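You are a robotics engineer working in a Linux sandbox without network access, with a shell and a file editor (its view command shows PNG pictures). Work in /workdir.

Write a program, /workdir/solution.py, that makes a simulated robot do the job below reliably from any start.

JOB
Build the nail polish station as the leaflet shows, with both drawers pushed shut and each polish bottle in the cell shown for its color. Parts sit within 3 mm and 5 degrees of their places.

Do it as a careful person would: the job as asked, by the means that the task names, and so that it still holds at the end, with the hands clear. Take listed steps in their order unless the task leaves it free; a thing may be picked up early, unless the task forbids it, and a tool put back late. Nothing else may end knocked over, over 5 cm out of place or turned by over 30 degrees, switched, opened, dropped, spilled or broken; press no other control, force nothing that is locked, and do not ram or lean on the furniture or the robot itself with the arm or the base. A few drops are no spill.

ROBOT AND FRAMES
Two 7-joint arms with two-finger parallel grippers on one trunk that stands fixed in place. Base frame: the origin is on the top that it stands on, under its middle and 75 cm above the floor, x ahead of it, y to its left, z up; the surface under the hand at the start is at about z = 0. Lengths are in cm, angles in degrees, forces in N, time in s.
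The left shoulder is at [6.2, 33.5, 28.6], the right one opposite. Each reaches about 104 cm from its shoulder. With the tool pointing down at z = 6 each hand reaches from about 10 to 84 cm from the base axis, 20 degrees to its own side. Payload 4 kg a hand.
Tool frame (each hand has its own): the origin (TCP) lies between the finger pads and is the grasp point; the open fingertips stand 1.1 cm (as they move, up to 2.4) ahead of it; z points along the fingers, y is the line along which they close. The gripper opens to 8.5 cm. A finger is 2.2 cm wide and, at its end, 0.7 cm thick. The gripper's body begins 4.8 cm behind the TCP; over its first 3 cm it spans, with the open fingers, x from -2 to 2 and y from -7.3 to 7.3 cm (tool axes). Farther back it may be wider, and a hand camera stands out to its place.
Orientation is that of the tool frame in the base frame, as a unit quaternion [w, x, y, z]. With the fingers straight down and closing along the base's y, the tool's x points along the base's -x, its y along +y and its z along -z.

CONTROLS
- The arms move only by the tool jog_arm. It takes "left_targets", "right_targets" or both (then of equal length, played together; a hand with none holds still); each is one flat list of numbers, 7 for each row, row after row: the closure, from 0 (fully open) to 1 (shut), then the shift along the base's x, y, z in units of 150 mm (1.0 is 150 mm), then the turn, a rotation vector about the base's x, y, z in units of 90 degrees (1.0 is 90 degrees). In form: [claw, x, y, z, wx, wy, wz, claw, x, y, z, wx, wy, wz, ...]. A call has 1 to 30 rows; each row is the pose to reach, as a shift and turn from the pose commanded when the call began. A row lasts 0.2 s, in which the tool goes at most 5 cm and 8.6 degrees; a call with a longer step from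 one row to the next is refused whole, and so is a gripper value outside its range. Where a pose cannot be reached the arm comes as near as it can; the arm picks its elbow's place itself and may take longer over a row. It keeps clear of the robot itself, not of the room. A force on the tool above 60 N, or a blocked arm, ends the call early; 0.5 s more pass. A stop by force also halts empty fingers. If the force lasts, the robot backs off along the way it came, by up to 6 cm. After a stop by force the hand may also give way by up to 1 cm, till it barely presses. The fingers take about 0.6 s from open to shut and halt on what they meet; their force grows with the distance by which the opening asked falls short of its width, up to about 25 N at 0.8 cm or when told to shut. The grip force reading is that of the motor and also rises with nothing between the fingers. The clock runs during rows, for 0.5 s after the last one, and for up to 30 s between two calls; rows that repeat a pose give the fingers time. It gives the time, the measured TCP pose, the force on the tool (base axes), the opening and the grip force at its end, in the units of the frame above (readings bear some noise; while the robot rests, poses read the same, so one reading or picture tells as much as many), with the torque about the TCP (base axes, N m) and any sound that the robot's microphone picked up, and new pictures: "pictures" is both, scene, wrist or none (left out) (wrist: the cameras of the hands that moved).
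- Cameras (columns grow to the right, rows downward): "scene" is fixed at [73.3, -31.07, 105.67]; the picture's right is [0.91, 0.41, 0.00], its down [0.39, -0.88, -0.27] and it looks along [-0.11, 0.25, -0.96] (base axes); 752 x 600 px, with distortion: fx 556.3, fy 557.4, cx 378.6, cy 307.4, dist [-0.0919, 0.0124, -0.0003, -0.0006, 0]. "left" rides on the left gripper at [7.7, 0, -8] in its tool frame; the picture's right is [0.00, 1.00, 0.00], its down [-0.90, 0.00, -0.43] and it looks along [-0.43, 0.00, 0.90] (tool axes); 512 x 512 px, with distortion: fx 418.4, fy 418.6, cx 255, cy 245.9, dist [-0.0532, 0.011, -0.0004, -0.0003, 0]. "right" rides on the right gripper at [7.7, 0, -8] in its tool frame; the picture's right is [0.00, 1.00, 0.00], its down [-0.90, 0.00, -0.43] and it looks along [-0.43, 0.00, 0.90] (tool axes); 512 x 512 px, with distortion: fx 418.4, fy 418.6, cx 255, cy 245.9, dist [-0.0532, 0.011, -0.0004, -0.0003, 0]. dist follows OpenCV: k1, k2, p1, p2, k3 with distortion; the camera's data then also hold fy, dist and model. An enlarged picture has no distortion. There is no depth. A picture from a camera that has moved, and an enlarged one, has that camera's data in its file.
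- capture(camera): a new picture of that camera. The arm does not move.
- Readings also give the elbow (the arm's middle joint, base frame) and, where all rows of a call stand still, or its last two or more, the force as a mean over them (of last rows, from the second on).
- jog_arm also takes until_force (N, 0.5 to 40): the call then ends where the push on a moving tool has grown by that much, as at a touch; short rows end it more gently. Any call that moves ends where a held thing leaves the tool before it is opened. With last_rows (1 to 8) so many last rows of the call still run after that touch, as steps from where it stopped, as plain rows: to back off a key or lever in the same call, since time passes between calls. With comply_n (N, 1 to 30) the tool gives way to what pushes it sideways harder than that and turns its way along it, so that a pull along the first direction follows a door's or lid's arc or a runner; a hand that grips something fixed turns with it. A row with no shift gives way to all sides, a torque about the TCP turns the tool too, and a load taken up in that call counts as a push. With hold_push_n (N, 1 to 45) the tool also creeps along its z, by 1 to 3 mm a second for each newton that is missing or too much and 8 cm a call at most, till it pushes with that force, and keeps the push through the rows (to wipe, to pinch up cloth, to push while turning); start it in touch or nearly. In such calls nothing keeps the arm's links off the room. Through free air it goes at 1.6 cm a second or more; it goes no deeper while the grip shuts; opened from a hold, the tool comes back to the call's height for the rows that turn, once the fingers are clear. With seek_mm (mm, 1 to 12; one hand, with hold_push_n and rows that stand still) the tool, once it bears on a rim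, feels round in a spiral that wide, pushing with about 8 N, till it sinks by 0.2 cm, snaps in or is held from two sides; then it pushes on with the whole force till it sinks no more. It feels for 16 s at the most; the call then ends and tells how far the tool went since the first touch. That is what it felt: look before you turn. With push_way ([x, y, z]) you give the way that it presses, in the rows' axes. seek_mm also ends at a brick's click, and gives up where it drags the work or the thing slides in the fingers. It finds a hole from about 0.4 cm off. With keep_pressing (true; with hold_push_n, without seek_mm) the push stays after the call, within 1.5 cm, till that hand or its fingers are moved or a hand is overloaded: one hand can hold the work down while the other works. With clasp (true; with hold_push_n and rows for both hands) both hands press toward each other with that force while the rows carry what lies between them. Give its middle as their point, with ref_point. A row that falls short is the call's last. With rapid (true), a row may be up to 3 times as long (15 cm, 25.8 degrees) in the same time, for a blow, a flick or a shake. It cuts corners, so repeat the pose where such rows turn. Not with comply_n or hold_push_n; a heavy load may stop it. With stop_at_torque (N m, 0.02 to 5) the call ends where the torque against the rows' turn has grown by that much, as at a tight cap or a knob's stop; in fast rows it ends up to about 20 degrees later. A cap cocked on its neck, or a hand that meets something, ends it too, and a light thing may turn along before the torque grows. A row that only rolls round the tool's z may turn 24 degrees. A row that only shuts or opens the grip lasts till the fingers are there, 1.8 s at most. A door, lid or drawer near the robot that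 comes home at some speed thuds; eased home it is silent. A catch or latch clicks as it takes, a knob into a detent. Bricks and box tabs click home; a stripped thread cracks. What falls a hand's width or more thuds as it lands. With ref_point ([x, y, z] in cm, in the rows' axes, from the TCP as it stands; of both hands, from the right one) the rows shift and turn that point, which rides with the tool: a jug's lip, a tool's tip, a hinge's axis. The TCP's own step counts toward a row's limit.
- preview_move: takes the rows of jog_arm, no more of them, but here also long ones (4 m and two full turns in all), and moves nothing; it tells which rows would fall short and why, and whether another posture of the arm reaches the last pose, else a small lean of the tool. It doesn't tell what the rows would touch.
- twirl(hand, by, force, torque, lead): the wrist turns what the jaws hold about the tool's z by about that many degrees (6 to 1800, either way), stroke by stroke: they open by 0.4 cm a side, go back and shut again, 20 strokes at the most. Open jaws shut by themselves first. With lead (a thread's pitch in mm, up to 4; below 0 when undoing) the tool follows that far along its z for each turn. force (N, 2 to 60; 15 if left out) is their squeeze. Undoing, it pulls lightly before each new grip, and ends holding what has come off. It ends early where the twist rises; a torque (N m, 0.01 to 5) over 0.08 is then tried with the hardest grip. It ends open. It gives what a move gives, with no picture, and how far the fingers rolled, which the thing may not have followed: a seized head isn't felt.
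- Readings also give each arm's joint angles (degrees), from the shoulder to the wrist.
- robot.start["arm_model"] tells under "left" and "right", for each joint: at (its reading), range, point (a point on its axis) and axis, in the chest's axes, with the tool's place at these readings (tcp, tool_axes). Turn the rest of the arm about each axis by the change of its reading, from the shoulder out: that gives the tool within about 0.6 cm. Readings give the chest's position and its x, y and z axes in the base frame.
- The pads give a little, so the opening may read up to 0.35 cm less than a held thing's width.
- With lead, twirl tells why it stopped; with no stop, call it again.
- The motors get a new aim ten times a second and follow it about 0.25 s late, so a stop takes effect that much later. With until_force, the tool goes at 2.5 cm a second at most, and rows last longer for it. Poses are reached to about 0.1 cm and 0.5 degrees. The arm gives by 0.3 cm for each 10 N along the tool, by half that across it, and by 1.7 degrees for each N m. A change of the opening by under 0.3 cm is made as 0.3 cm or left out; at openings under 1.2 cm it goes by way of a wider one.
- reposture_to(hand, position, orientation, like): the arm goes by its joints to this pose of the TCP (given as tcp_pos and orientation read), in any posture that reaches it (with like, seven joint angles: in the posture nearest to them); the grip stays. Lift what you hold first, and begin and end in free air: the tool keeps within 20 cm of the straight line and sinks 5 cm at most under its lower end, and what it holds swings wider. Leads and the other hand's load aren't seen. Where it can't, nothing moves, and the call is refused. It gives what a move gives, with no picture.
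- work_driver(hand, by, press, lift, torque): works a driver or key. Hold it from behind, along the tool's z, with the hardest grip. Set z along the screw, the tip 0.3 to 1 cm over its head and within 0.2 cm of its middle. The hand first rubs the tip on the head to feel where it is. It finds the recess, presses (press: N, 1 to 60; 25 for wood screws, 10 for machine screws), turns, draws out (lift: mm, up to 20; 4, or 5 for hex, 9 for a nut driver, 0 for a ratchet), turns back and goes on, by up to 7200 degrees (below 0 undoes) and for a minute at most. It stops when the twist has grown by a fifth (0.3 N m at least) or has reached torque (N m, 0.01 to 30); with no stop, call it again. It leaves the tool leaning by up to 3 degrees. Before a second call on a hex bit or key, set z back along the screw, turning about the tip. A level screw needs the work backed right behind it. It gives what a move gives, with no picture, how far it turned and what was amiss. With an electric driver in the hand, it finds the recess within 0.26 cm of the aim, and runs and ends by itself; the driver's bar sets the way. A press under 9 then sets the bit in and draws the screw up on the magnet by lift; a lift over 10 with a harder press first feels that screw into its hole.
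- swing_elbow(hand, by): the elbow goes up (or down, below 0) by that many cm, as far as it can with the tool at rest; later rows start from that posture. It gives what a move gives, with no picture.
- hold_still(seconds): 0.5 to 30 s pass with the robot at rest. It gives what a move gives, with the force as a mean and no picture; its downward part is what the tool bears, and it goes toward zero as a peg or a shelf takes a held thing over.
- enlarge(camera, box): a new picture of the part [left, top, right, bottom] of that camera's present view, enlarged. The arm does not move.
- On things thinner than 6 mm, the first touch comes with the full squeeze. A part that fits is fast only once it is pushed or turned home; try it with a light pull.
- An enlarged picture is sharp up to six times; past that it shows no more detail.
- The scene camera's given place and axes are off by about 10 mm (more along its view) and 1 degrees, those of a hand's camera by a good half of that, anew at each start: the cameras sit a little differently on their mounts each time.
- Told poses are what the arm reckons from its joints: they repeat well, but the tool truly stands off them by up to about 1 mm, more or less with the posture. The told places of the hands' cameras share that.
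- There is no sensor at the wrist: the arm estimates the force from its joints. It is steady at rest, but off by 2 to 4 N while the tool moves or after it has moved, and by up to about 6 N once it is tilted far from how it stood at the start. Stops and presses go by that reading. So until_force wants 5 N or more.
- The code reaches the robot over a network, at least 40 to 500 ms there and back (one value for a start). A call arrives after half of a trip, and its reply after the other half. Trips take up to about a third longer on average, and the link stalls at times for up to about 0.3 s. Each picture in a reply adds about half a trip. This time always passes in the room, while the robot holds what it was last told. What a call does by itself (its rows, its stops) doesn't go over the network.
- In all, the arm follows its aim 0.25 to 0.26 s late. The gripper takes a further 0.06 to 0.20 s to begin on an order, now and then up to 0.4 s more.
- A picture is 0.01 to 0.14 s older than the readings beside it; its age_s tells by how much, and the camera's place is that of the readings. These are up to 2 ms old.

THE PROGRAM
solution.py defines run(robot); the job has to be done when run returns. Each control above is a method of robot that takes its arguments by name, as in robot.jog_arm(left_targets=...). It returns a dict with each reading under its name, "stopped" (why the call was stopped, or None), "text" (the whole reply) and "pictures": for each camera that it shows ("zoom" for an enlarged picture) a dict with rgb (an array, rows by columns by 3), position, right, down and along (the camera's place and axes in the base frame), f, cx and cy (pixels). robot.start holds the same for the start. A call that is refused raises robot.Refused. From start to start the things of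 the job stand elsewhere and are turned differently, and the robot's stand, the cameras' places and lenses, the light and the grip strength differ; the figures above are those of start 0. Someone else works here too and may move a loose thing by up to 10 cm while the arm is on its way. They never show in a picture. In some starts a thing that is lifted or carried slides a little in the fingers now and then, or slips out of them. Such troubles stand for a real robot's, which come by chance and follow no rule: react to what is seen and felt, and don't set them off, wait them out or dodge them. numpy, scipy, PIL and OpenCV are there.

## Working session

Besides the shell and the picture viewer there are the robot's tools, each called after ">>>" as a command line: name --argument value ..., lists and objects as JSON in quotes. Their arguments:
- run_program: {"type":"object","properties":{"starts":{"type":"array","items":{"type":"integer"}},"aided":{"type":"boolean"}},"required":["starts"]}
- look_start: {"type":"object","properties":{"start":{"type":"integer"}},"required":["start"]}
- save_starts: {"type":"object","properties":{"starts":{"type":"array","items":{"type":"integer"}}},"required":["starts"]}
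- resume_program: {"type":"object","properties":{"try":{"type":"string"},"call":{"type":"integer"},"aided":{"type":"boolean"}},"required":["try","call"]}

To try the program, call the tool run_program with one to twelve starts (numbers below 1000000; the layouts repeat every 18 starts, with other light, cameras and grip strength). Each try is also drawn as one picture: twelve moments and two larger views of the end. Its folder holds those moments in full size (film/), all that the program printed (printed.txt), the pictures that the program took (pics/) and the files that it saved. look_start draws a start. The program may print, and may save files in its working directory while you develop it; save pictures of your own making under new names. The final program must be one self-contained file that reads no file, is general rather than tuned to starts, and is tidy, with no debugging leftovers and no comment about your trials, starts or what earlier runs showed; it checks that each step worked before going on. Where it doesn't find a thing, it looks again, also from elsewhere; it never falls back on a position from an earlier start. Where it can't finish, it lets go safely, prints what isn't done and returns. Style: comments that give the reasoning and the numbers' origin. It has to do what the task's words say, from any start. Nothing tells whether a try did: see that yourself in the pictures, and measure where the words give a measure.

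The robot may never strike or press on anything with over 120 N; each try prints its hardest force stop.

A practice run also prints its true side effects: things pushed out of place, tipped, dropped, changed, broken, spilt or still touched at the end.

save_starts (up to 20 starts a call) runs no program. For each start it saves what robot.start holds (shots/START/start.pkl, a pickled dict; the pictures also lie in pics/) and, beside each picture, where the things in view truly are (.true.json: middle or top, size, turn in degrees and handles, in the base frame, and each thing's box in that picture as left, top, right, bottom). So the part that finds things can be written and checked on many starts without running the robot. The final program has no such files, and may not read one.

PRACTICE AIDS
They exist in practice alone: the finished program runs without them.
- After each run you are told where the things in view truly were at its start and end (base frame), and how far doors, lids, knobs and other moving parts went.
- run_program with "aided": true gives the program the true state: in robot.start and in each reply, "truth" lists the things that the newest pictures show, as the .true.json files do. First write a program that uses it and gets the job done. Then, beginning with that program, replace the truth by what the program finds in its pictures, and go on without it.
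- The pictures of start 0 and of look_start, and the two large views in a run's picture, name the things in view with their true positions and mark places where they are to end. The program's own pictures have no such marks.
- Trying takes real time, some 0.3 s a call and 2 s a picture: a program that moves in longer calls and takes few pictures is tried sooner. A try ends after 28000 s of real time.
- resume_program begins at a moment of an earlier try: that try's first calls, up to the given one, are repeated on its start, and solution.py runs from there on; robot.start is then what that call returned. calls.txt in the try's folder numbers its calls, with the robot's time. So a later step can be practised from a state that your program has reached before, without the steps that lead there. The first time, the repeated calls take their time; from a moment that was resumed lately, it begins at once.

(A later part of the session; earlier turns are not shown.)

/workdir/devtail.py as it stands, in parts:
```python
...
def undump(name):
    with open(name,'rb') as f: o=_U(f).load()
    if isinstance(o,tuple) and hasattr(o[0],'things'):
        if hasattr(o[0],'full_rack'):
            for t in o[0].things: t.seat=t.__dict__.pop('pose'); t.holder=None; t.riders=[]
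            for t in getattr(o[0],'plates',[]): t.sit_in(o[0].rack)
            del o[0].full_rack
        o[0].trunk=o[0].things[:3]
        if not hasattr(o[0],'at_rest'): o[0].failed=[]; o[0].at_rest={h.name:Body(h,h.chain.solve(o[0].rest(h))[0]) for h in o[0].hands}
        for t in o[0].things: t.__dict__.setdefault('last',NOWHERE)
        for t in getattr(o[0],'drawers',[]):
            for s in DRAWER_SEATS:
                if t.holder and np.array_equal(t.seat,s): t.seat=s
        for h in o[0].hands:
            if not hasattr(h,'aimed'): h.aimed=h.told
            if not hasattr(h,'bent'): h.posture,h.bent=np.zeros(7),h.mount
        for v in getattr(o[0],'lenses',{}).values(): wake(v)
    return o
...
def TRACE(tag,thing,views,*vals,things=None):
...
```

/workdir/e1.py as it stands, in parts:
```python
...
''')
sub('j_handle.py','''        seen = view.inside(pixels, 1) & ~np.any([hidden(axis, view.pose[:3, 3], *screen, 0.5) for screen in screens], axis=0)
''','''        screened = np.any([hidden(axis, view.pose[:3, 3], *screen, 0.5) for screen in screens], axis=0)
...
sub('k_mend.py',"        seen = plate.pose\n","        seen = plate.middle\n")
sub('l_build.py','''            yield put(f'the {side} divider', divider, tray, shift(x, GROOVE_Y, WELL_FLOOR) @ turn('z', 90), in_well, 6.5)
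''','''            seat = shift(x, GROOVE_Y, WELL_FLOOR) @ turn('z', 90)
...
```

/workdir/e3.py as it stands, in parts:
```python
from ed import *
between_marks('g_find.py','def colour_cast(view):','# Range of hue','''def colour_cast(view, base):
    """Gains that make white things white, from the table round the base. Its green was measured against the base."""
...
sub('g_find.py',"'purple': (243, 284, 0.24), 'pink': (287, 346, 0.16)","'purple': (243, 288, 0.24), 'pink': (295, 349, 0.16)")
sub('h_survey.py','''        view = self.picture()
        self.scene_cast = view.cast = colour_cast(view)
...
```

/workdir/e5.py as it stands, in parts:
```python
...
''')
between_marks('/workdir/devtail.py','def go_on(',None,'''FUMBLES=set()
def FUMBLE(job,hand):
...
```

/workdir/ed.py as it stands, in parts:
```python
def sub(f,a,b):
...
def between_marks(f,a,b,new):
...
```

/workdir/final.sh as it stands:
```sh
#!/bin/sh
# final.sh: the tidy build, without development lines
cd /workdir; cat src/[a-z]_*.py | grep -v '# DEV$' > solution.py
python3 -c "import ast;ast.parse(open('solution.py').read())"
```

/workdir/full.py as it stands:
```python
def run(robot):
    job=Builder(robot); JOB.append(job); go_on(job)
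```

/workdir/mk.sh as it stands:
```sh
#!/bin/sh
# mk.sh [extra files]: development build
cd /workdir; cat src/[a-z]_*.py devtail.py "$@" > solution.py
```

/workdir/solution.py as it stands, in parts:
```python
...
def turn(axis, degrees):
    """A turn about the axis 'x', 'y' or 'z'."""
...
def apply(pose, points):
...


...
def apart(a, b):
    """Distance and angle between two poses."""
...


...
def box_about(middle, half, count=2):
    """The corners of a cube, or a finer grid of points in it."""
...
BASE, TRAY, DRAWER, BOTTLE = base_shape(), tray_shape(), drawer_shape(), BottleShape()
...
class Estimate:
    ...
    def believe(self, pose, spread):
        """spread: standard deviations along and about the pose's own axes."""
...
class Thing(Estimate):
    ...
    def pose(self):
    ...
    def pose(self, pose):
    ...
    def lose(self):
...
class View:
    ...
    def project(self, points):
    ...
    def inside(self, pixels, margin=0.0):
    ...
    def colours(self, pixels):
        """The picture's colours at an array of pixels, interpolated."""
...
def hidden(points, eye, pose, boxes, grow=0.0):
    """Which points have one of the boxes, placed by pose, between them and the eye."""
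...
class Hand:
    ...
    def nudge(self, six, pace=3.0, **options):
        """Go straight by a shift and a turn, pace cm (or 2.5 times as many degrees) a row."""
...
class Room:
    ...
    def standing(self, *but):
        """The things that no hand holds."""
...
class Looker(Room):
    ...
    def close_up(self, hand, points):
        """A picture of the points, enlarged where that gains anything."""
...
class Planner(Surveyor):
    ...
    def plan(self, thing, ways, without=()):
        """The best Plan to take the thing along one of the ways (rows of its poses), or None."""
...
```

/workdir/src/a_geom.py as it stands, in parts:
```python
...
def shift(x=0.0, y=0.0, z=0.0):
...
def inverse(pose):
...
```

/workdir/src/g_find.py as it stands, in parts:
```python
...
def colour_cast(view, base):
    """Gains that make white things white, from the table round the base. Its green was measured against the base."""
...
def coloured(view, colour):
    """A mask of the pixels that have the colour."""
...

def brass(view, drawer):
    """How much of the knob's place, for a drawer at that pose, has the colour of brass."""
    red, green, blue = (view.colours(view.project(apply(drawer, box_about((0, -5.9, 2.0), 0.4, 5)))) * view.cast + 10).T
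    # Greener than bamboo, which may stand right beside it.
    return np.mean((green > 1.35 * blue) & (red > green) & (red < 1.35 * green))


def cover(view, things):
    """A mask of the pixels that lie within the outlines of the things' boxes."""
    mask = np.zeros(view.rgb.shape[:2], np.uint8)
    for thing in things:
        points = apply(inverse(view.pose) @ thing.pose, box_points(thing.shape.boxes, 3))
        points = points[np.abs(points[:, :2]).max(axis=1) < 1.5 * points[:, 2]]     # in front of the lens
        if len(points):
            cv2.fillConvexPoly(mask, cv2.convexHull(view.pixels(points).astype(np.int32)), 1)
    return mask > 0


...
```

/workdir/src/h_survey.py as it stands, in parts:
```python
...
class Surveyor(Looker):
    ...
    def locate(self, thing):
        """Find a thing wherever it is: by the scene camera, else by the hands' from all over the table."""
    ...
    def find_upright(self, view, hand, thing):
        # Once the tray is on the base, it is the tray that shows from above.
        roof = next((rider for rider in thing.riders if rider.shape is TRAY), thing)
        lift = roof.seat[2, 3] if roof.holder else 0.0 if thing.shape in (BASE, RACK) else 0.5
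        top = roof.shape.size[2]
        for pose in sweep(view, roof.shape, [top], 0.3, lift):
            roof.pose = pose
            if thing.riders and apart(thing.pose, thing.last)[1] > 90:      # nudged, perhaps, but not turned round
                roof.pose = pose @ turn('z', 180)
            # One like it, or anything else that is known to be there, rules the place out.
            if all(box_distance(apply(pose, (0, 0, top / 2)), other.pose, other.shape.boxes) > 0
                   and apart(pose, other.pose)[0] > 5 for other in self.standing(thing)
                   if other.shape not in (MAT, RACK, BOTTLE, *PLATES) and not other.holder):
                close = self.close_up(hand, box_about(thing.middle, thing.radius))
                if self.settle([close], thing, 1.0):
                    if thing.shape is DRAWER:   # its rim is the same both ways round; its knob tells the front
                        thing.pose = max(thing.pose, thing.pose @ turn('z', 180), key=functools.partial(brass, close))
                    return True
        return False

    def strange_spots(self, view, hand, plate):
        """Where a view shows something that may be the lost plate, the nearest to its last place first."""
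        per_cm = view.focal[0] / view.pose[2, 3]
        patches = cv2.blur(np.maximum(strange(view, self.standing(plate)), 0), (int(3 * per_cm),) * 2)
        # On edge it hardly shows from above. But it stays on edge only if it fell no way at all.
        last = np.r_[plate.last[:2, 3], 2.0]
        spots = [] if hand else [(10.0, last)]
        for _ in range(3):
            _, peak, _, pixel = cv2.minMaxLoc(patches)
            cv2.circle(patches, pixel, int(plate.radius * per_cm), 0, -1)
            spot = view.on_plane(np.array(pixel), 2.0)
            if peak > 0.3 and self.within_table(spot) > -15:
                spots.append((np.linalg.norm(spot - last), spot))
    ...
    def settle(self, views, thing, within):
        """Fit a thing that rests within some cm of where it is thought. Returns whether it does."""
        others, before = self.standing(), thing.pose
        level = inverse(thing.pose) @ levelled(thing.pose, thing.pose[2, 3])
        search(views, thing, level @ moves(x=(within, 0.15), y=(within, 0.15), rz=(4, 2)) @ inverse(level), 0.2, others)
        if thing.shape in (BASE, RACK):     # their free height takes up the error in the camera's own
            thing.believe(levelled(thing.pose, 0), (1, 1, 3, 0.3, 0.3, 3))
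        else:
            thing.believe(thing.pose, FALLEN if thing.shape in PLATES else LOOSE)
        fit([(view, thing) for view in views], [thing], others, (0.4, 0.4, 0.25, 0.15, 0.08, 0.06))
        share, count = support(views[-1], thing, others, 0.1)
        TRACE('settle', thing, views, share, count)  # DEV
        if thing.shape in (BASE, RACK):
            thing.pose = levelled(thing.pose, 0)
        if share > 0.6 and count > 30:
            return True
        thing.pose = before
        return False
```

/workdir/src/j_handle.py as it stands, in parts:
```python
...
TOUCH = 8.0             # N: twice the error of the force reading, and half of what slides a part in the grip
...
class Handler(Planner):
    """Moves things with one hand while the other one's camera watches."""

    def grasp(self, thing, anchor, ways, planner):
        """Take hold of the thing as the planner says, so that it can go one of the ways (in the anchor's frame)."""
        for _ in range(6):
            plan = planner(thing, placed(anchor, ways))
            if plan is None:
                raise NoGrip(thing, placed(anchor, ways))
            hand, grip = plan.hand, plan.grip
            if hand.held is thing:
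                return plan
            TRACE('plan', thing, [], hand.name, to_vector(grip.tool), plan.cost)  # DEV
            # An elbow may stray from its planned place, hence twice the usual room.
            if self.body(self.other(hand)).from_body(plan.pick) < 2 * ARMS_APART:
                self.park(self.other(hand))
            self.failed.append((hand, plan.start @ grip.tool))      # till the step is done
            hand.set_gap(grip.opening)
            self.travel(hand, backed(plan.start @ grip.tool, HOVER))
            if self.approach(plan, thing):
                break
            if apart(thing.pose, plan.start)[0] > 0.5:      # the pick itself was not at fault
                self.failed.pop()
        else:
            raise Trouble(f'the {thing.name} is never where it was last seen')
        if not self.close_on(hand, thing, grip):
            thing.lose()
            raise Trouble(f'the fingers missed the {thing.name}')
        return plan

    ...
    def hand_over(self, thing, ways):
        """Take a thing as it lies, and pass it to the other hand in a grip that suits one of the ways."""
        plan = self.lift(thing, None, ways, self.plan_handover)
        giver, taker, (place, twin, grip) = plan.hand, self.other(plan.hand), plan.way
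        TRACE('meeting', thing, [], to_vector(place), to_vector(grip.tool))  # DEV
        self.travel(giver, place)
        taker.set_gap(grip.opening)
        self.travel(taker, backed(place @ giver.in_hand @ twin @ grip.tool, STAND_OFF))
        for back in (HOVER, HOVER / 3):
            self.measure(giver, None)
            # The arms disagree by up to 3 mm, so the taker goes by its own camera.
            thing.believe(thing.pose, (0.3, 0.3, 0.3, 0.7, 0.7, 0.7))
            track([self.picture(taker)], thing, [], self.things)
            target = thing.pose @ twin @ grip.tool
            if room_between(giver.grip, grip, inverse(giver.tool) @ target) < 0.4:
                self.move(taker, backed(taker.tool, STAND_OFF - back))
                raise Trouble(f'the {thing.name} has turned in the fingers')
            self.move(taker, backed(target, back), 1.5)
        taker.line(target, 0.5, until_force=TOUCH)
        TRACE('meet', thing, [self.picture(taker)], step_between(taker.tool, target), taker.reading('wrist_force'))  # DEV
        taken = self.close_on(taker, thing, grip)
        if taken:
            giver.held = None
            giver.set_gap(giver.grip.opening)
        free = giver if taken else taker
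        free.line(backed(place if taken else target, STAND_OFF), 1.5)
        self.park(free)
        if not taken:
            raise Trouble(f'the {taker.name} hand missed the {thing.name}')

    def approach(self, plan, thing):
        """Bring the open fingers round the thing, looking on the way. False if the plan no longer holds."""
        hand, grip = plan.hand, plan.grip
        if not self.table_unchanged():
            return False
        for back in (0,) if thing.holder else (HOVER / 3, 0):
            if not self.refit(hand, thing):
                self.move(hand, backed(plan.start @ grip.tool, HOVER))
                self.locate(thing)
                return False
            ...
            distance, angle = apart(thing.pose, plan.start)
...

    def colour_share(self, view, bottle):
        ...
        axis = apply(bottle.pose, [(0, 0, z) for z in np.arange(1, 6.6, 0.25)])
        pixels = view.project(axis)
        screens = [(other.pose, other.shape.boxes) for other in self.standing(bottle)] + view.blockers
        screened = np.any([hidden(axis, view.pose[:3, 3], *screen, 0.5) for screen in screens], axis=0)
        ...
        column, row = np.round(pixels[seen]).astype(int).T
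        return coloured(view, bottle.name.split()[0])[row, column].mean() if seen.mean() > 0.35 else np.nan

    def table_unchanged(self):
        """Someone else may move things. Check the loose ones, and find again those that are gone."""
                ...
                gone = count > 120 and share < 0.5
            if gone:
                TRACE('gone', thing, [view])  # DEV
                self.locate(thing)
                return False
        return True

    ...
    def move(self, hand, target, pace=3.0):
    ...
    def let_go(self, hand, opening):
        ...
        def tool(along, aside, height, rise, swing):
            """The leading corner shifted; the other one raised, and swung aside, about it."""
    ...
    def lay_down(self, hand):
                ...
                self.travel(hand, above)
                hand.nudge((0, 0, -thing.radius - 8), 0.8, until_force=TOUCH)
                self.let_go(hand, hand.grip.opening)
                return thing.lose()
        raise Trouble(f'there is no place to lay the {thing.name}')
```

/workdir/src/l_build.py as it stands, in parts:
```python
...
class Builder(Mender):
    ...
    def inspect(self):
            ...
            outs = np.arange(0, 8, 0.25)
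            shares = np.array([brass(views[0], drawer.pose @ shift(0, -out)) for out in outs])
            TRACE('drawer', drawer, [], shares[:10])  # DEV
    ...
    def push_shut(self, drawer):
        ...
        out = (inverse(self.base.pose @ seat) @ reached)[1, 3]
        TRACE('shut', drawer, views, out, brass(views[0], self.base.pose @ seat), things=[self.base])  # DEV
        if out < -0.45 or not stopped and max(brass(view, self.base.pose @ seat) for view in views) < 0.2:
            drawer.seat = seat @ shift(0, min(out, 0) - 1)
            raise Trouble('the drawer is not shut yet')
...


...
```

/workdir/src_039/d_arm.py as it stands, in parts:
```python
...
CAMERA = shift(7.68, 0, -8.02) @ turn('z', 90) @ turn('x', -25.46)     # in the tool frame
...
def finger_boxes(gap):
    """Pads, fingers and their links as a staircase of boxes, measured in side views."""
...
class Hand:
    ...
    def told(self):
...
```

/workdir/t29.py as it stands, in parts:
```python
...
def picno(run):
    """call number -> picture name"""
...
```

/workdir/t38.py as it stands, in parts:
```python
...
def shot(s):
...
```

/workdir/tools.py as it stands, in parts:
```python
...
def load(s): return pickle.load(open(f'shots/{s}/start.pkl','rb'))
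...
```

```bash
cd /workdir && python3 - <<'EOF'
import pickle,numpy as np
np.set_printoptions(precision=2,suppress=True)
K,B=pickle.load(open('brass.pkl','rb'))
for up in (.74,.77,.8,1):
    print(up,*[np.percentile([np.mean((g>1.35*b)&(g-b<up*(r-b))&(g-b>.63*(r-b))) for r,g,b in (x[1].T for x in K[c])],[0,5,10,50]) for c in K])
EOF
cat > e4.py <<'EOF'
from ed import *
between_marks('g_find.py','def brass(view, drawer):','def cover(view','''KNOB = box_about((0, -5.9, 2.0), 0.4, 5)       # points in a drawer's knob


def brass(view, drawer):
    """How much of the knob's place, for a drawer at that pose, has the colour of brass."""
    red, green, blue = (view.colours(view.project(apply(drawer, KNOB))) * view.cast + 10).T
    # Its hue, 41 degrees, lies between bamboo's 35 and the yellow polish's 48.
    return np.mean((green > 1.35 * blue) & (green - blue > 0.63 * (red - blue)) & (green - blue < 0.8 * (red - blue)))


def in_sight(view, points, things, grow):
    """Which of the points lie in the picture, with neither the things nor the robot before them."""
    screens = [(thing.pose, thing.shape.boxes) for thing in things] + view.blockers
    screened = np.any([hidden(points, view.pose[:3, 3], *screen, grow) for screen in screens], axis=0)
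    return view.inside(view.project(points), 1) & ~screened


''')
sub('h_survey.py','''                    if thing.shape is DRAWER:   # its rim is the same both ways round; its knob tells the front
                        thing.pose = max(thing.pose, thing.pose @ turn('z', 180), key=functools.partial(brass, close))
                    return True
        return False
''','''                    return True
        return False

    def find_front(self, view, drawer):
        """A drawer's rim is the same both ways round. Its knob tells the front, and so does an end that shows none."""
        def evidence(pose):
            knob = apply(pose, KNOB)
            seen = in_sight(view, knob, self.standing(drawer), 0.2) & ~hidden(knob, view.pose[:3, 3], pose, DRAWER.screens)
            return seen.mean() * (brass(view, pose) - 0.35)

        turned = drawer.pose @ turn('z', 180)
        TRACE('front', drawer, [], evidence(drawer.pose), evidence(turned))  # DEV
        if evidence(turned) > evidence(drawer.pose) + 0.15:
            drawer.believe(turned, drawer.spread)
''')
sub('h_survey.py','''        if share > 0.6 and count > 30:
            return True
''','''        if share > 0.6 and count > 30:
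            if thing.shape is DRAWER:
                self.find_front(views[-1], thing)
            return True
''')
sub('h_survey.py','''                close = self.close_up(hand, box_about(thing.middle, thing.radius))
                if self.settle([close], thing, 1.0):
''','''                if self.settle([self.close_up(hand, box_about(thing.middle, thing.radius))], thing, 1.0):
''')
between_marks('j_handle.py','''        pixels = view.project(axis)
''','''        return coloured(view, bottle.name''','''        seen = in_sight(view, axis, self.standing(bottle), 0.5)
        column, row = np.round(view.project(axis[seen])).astype(int).T
''')
sub('j_handle.py','''            if self.approach(plan, thing):
                break
            if apart(thing.pose, plan.start)[0] > 0.5:      # the pick itself was not at fault
''','''            unchanged = self.table_unchanged()
            if unchanged and self.approach(plan, thing):
                break
            if not unchanged or apart(thing.pose, plan.start)[0] > 0.5:     # the pick itself was not at fault
''')
sub('j_handle.py','''        if not self.table_unchanged():
            return False
        for back in''','''        for back in''')
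sub('j_handle.py','''            if gone:
                TRACE('gone', thing, [view])  # DEV
                self.locate(thing)
                return False
''','''            # What has twice been found in its place after all just shows badly to this camera.
            if gone and self.false_alarms[thing] < 2:
                TRACE('gone', thing, [view])  # DEV
                before = thing.middle
                self.locate(thing)
                self.false_alarms[thing] += int(np.linalg.norm(thing.middle - before) < 1.5)
                return False
''')
sub('j_handle.py','''    """Moves things with one hand while the other one's camera watches."""
''','''    """Moves things with one hand while the other one's camera watches."""

    def __init__(self, robot):
        super().__init__(robot)
        self.false_alarms = collections.Counter()
''')
sub('j_handle.py','''                hand.nudge((0, 0, -thing.radius - 8), 0.8, until_force=TOUCH)
                self.let_go(hand, hand.grip.opening)
                return thing.lose()
''','''                if hand.nudge((0, 0, -thing.radius - 8), 0.8, until_force=TOUCH):
                    self.let_go(hand, hand.grip.opening)
                    return thing.lose()
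                self.move(hand, above)      # nothing there would bear it
''')
sub('/workdir/devtail.py',"        o[0].trunk=o[0].things[:3]\n","        o[0].trunk=o[0].things[:3]; o[0].__dict__.setdefault('false_alarms',collections.Counter())\n")
EOF
python3 e4.py; ./final.sh; awk 'length>120 {print NR": "$0}' solution.py; python3 lint.py | grep -v "^unused\|^spacing"
```

```text
0.74 [0.23 0.3  0.35 0.53] [0.   0.41 0.64 0.77]
0.77 [0.42 0.47 0.5  0.72] [0.   0.59 0.68 0.82]
0.8 [0.63 0.76 0.81 0.93] [0.   0.64 0.71 0.84]
1 [0.82 0.89 0.92 0.98] [0.   0.64 0.82 0.91]
1669:             seen = in_sight(view, knob, self.standing(drawer), 0.2) & ~hidden(knob, view.pose[:3, 3], pose, DRAWER.screens)
```

```bash
cd /workdir && python3 - <<'EOF'
from ed import *
sub('g_find.py','''    # Its hue, 41 degrees, lies between bamboo's 35 and the yellow polish's 48.
    return np.mean((green > 1.35 * blue) & (green - blue > 0.63 * (red - blue)) & (green - blue < 0.8 * (red - blue)))
''','''    # Its hue is 41 degrees, and that of bamboo, which may stand right beside it, 35. The line is drawn at 38.
    return np.mean((green > 1.35 * blue) & (red > green) & (green - blue > 38 / 60 * (red - blue)))
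''')
sub('h_survey.py','''            seen = in_sight(view, knob, self.standing(drawer), 0.2) & ~hidden(knob, view.pose[:3, 3], pose, DRAWER.screens)
            return seen.mean() * (brass(view, pose) - 0.35)
''','''            behind = hidden(knob, view.pose[:3, 3], pose, DRAWER.screens)
            return np.mean(in_sight(view, knob, self.standing(drawer), 0.2) & ~behind) * (brass(view, pose) - 0.35)
''')
EOF
cat > t60.py <<'EOF'
exec(open('t39.py').read().split("if __name__=='__main__':\n    run='039")[0])
import pickle,glob
D=pickle.load(open('casts.pkl','rb')); OUT=[]
def TRACE(tag,th,v,*a,**k):
    if tag=='front': OUT.append(a)
res={'scene':[],'hand':[]}
for s,d in D.items():
    run=d['run']; job0,c=undump(d['ck']); P=picno(run); cast={}
    for h in job0.hands: cast[h.name]=np.median([colour_cast(pic(run,n,h.mount),job0.base.pose) for n in [P[k] for k in sorted(P) if h.name in P[k]][:4]],axis=0)
    cast['scene']=colour_cast(pic(run,d['name'],job0.scene_mount),job0.base.pose)
    T=[l.split() for l in open(f'runs/{run}/trace.txt')]
    st=[l for l in T if len(l)>6 and l[3]=='settle' and l[4]=='drawer' and int(l[1][1:])<=c and float(l[5])>0.6]
    for l,t in zip(st,job0.drawers):
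        v=pic(run,P[int(l[1][1:])],job0.scene_mount,cast['scene'])
        if np.linalg.norm(v.told[:3,3]-job0.lenses['scene'].told[:3,3])>1: continue
        keep=t.pose; job0.find_front(v,t); t.pose=keep; res['scene'].append((s,*OUT[-1]))
    ck=[l for l in T if l[3:]==['CK','the','tray']]
    if not ck: continue
    c1=int(ck[0][1][1:]); job,_=undump(f'runs/{run}/ck_{c1}.pkl')
    for l in [l for l in T if len(l)>6 and l[3]=='settle' and l[4]=='drawer' and c1<int(l[1][1:])<c1+12 and float(l[5])>0.6][:2]:
        name=P[int(l[1][1:])]
        if 'zoom' in name: continue
        h=job.hands['right' in name]; v=pic(run,name,h.mount,cast[h.name]); tool=v.told@inverse(CAMERA); v.blockers.append((tool,finger_boxes(2.0)))
        t=min(job.drawers,key=lambda t:np.linalg.norm((t.middle-tool[:3,3])[:2])); keep=t.pose
        if job.settle([v],t,1.2): res['hand'].append((s,*OUT[-1]))
        t.pose=keep
for k,r in res.items():
    a=np.array(r); m=a[:,1]-a[:,2]; print(k,len(a),np.percentile(m,[0,5,25,50]),[(int(x[0]),round(x[1],2),round(x[2],2)) for x in a[m<0.2].tolist()])
EOF
python3 t60.py
```

```text
scene 121 [-0.35 0.41 0.72 0.83] [(2074, -0.35, -0.0)]
hand 113 [-0.35 0.11 0.47 0.55] [(30, -0.06, -0.07), (30, -0.0, -0.07), (58, -0.01, -0.0), (58, -0.0, -0.0), (66, -0.09, -0.28), (66, -0.0, -0.14), (2074, -0.35, -0.0), (2074, -0.35, -0.0)]
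```

```bash
cd /workdir && python3 - <<'EOF'
from ed import *
sub('g_find.py','''    """How much of the knob's place, for a drawer at that pose, has the colour of brass."""''','''    """Which points of the knob's place, for a drawer at that pose, have the colour of brass."""''')
sub('g_find.py','''    return np.mean((green > 1.35 * blue) & (red > green) & (green - blue > 38 / 60 * (red - blue)))''','''    return (green > 1.35 * blue) & (red > green) & (green - blue > 38 / 60 * (red - blue))''')
sub('h_survey.py','''np.mean(in_sight(view, knob, self.standing(drawer), 0.2) & ~behind) * (brass(view, pose) - 0.35)''','''np.mean((in_sight(view, knob, self.standing(drawer), 0.2) & ~behind) * (brass(view, pose) - 0.35))''')
sub('l_build.py','brass(views[0], drawer.pose @ shift(0, -out)) for','brass(views[0], drawer.pose @ shift(0, -out)).mean() for')
sub('l_build.py','brass(views[0], self.base.pose @ seat), things','brass(views[0], self.base.pose @ seat).mean(), things')
sub('l_build.py','''        if out < -0.45 or not stopped and max(brass(view, self.base.pose @ seat) for view in views) < 0.2:
''','''        if out < -0.45 or not stopped and max(brass(view, self.base.pose @ seat).mean() for view in views) < 0.2:
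''')
EOF
grep -n "brass(" src/*.py | cut -c1-150; python3 t60.py
```

```text
src/g_find.py:75:def brass(view, drawer):
src/h_survey.py:261:            return np.mean((in_sight(view, knob, self.standing(drawer), 0.2) & ~behind) * (brass(view, pose) - 0.35))
src/l_build.py:116:            shares = np.array([brass(views[0], drawer.pose @ shift(0, -out)).mean() for out in outs])
src/l_build.py:286:        TRACE('shut', drawer, views, out, brass(views[0], self.base.pose @ seat).mean(), things=[self.base])  # DEV
src/l_build.py:287:        if out < -0.45 or not stopped and max(brass(view, self.base.pose @ seat).mean() for view in views) < 0.2:
scene 121 [-0.35 0.51 0.72 0.83] [(2074, -0.35, 0.0)]
hand 113 [-0.35 0.13 0.47 0.55] [(30, 0.05, -0.07), (30, 0.0, -0.07), (58, 0.11, 0.0), (58, 0.0, 0.0), (66, 0.0, -0.14), (2074, -0.35, 0.0), (2074, -0.35, 0.0)]
```

>>> save_starts --starts '[3000,3001,3002,3003,3004,3005,3006,3007,3008,3009,3010,3011,3012,3013,3014,3015,3016,3017,3018,3019]'

```text
shots/3000: start.pkl, pics/000_scene.true.json, pics/000_right.true.json, pics/000_left.true.json
shots/3001: start.pkl, pics/000_scene.true.json, pics/000_right.true.json, pics/000_left.true.json
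shots/3002: start.pkl, pics/000_scene.true.json, pics/000_right.true.json, pics/000_left.true.json
shots/3003: start.pkl, pics/000_scene.true.json, pics/000_right.true.json, pics/000_left.true.json
shots/3004: start.pkl, pics/000_scene.true.json, pics/000_right.true.json, pics/000_left.true.json
shots/3005: start.pkl, pics/000_scene.true.json, pics/000_right.true.json, pics/000_left.true.json
shots/3006: start.pkl, pics/000_scene.true.json, pics/000_right.true.json, pics/000_left.true.json
shots/3007: start.pkl, pics/000_scene.true.json, pics/000_right.true.json, pics/000_left.true.json
shots/3008: start.pkl, pics/000_scene.true.json, pics/000_right.true.json, pics/000_left.true.json
shots/3009: start.pkl, pics/000_scene.true.json, pics/000_right.true.json, pics/000_left.true.json
shots/3010: start.pkl, pics/000_scene.true.json, pics/000_right.true.json, pics/000_left.true.json
shots/3011: start.pkl, pics/000_scene.true.json, pics/000_right.true.json, pics/000_left.true.json
shots/3012: start.pkl, pics/000_scene.true.json, pics/000_right.true.json, pics/000_left.true.json
shots/3013: start.pkl, pics/000_scene.true.json, pics/000_right.true.json, pics/000_left.true.json
shots/3014: start.pkl, pics/000_scene.true.json, pics/000_right.true.json, pics/000_left.true.json
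shots/3015: start.pkl, pics/000_scene.true.json, pics/000_right.true.json, pics/000_left.true.json
shots/3016: start.pkl, pics/000_scene.true.json, pics/000_right.true.json, pics/000_left.true.json
shots/3017: start.pkl, pics/000_scene.true.json, pics/000_right.true.json, pics/000_left.true.json
shots/3018: start.pkl, pics/000_scene.true.json, pics/000_right.true.json, pics/000_left.true.json
shots/3019: start.pkl, pics/000_scene.true.json, pics/000_right.true.json, pics/000_left.true.json
```

>>> save_starts --starts '[3020,3021,3022,3023,3024,3025,3026,3027,3028,3029,3030,3031,3032,3033,3034,3035,3036,3037,3038,3039]'

```text
shots/3020: start.pkl, pics/000_scene.true.json, pics/000_right.true.json, pics/000_left.true.json
shots/3021: start.pkl, pics/000_scene.true.json, pics/000_right.true.json, pics/000_left.true.json
shots/3022: start.pkl, pics/000_scene.true.json, pics/000_right.true.json, pics/000_left.true.json
shots/3023: start.pkl, pics/000_scene.true.json, pics/000_right.true.json, pics/000_left.true.json
shots/3024: start.pkl, pics/000_scene.true.json, pics/000_right.true.json, pics/000_left.true.json
shots/3025: start.pkl, pics/000_scene.true.json, pics/000_right.true.json, pics/000_left.true.json
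shots/3026: start.pkl, pics/000_scene.true.json, pics/000_right.true.json, pics/000_left.true.json
shots/3027: start.pkl, pics/000_scene.true.json, pics/000_right.true.json, pics/000_left.true.json
shots/3028: start.pkl, pics/000_scene.true.json, pics/000_right.true.json, pics/000_left.true.json
shots/3029: start.pkl, pics/000_scene.true.json, pics/000_right.true.json, pics/000_left.true.json
shots/3030: start.pkl, pics/000_scene.true.json, pics/000_right.true.json, pics/000_left.true.json
shots/3031: start.pkl, pics/000_scene.true.json, pics/000_right.true.json, pics/000_left.true.json
shots/3032: start.pkl, pics/000_scene.true.json, pics/000_right.true.json, pics/000_left.true.json
shots/3033: start.pkl, pics/000_scene.true.json, pics/000_right.true.json, pics/000_left.true.json
shots/3034: start.pkl, pics/000_scene.true.json, pics/000_right.true.json, pics/000_left.true.json
shots/3035: start.pkl, pics/000_scene.true.json, pics/000_right.true.json, pics/000_left.true.json
shots/3036: start.pkl, pics/000_scene.true.json, pics/000_right.true.json, pics/000_left.true.json
shots/3037: start.pkl, pics/000_scene.true.json, pics/000_right.true.json, pics/000_left.true.json
shots/3038: start.pkl, pics/000_scene.true.json, pics/000_right.true.json, pics/000_left.true.json
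shots/3039: start.pkl, pics/000_scene.true.json, pics/000_right.true.json, pics/000_left.true.json
```

>>> save_starts --starts '[3040,3041,3042,3043,3044,3045,3046,3047,3048,3049,3050,3051,3052,3053,3054,3055,3056,3057,3058,3059]'

```text
shots/3040: start.pkl, pics/000_scene.true.json, pics/000_right.true.json, pics/000_left.true.json
shots/3041: start.pkl, pics/000_scene.true.json, pics/000_right.true.json, pics/000_left.true.json
shots/3042: start.pkl, pics/000_scene.true.json, pics/000_right.true.json, pics/000_left.true.json
shots/3043: start.pkl, pics/000_scene.true.json, pics/000_right.true.json, pics/000_left.true.json
shots/3044: start.pkl, pics/000_scene.true.json, pics/000_right.true.json, pics/000_left.true.json
shots/3045: start.pkl, pics/000_scene.true.json, pics/000_right.true.json, pics/000_left.true.json
shots/3046: start.pkl, pics/000_scene.true.json, pics/000_right.true.json, pics/000_left.true.json
shots/3047: start.pkl, pics/000_scene.true.json, pics/000_right.true.json, pics/000_left.true.json
shots/3048: start.pkl, pics/000_scene.true.json, pics/000_right.true.json, pics/000_left.true.json
shots/3049: start.pkl, pics/000_scene.true.json, pics/000_right.true.json, pics/000_left.true.json
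shots/3050: start.pkl, pics/000_scene.true.json, pics/000_right.true.json, pics/000_left.true.json
shots/3051: start.pkl, pics/000_scene.true.json, pics/000_right.true.json, pics/000_left.true.json
shots/3052: start.pkl, pics/000_scene.true.json, pics/000_right.true.json, pics/000_left.true.json
shots/3053: start.pkl, pics/000_scene.true.json, pics/000_right.true.json, pics/000_left.true.json
shots/3054: start.pkl, pics/000_scene.true.json, pics/000_right.true.json, pics/000_left.true.json
shots/3055: start.pkl, pics/000_scene.true.json, pics/000_right.true.json, pics/000_left.true.json
shots/3056: start.pkl, pics/000_scene.true.json, pics/000_right.true.json, pics/000_left.true.json
shots/3057: start.pkl, pics/000_scene.true.json, pics/000_right.true.json, pics/000_left.true.json
shots/3058: start.pkl, pics/000_scene.true.json, pics/000_right.true.json, pics/000_left.true.json
shots/3059: start.pkl, pics/000_scene.true.json, pics/000_right.true.json, pics/000_left.true.json
```

>>> save_starts --starts '[3060,3061,3062,3063,3064,3065,3066,3067,3068,3069,3070,3071,3072,3073,3074,3075,3076,3077,3078,3079]'

```text
shots/3060: start.pkl, pics/000_scene.true.json, pics/000_right.true.json, pics/000_left.true.json
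shots/3061: start.pkl, pics/000_scene.true.json, pics/000_right.true.json, pics/000_left.true.json
shots/3062: start.pkl, pics/000_scene.true.json, pics/000_right.true.json, pics/000_left.true.json
shots/3063: start.pkl, pics/000_scene.true.json, pics/000_right.true.json, pics/000_left.true.json
shots/3064: start.pkl, pics/000_scene.true.json, pics/000_right.true.json, pics/000_left.true.json
shots/3065: start.pkl, pics/000_scene.true.json, pics/000_right.true.json, pics/000_left.true.json
shots/3066: start.pkl, pics/000_scene.true.json, pics/000_right.true.json, pics/000_left.true.json
shots/3067: start.pkl, pics/000_scene.true.json, pics/000_right.true.json, pics/000_left.true.json
shots/3068: start.pkl, pics/000_scene.true.json, pics/000_right.true.json, pics/000_left.true.json
shots/3069: start.pkl, pics/000_scene.true.json, pics/000_right.true.json, pics/000_left.true.json
shots/3070: start.pkl, pics/000_scene.true.json, pics/000_right.true.json, pics/000_left.true.json
shots/3071: start.pkl, pics/000_scene.true.json, pics/000_right.true.json, pics/000_left.true.json
shots/3072: start.pkl, pics/000_scene.true.json, pics/000_right.true.json, pics/000_left.true.json
shots/3073: start.pkl, pics/000_scene.true.json, pics/000_right.true.json, pics/000_left.true.json
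shots/3074: start.pkl, pics/000_scene.true.json, pics/000_right.true.json, pics/000_left.true.json
shots/3075: start.pkl, pics/000_scene.true.json, pics/000_right.true.json, pics/000_left.true.json
shots/3076: start.pkl, pics/000_scene.true.json, pics/000_right.true.json, pics/000_left.true.json
shots/3077: start.pkl, pics/000_scene.true.json, pics/000_right.true.json, pics/000_left.true.json
shots/3078: start.pkl, pics/000_scene.true.json, pics/000_right.true.json, pics/000_left.true.json
shots/3079: start.pkl, pics/000_scene.true.json, pics/000_right.true.json, pics/000_left.true.json
```

```bash
cd /workdir && cat > t61.py <<'EOF'
exec(open('t38.py').read().split("if __name__=='__main__':\n    bad")[0])
R=[]
for s in sorted(map(int,os.listdir('shots'))):
    if s<2000: continue
    v=shot(s); T=json.load(open(f'shots/{s}/pics/000_scene.true.json')); T=T if isinstance(T,list) else T['things']
    g=v.rgb.mean(axis=2); hs=[np.array(Image.open(f'shots/{s}/pics/000_{n}.png'))[...,:3] for n in('left','right')]
    R.append((s,np.degrees(np.arcsin(-v.told[2,2])),np.percentile(g,95),max((h.min(axis=2)>250).mean() for h in hs),min(np.percentile(h,90) for h in hs),np.linalg.norm(v.told[:3,3]-(50,0,0)),v.focal[0]))
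R=np.array(R)
for k,nm,sg in ((1,'elev',1),(2,'dim',1),(3,'burnt',-1),(4,'handdim',1),(5,'far',-1)):
    print(nm,[(int(r[0]),int(r[0])%18,round(r[k],2)) for r in R[np.argsort(sg*R[:,k])[:16 if k==1 else 5]].tolist()])
EOF
python3 t61.py
```

```text
elev [(3074, 14, 35.23), (3047, 5, 35.94), (2071, 1, 36.45), (2074, 4, 39.8), (3016, 10, 44.8), (3079, 1, 45.39), (3037, 13, 45.97), (2000, 2, 50.12), (3067, 7, 50.84), (3042, 0, 53.07), (2076, 6, 57.07), (2014, 16, 58.03), (3064, 4, 64.08), (3026, 2, 65.42), (3018, 12, 65.61), (3024, 0, 67.39)]
dim [(3056, 14, 171.67), (2021, 5, 176.0), (3067, 7, 177.0), (3044, 2, 183.0), (2007, 9, 184.33)]
burnt [(3050, 8, 0.11), (2025, 9, 0.08), (2074, 4, 0.07), (3073, 13, 0.05), (3078, 0, 0.04)]
handdim [(3012, 6, 121.0), (3034, 10, 124.0), (3065, 5, 131.0), (3040, 16, 137.0), (3057, 15, 139.0)]
far [(2057, 5, 156.34), (2056, 4, 153.18), (2078, 8, 153.05), (2029, 13, 152.47), (2011, 13, 152.4)]
```

```bash
cd /workdir && ./mk.sh full.py && python3 -c "import ast;ast.parse(open('solution.py').read())"
```

```text
(no output)
```

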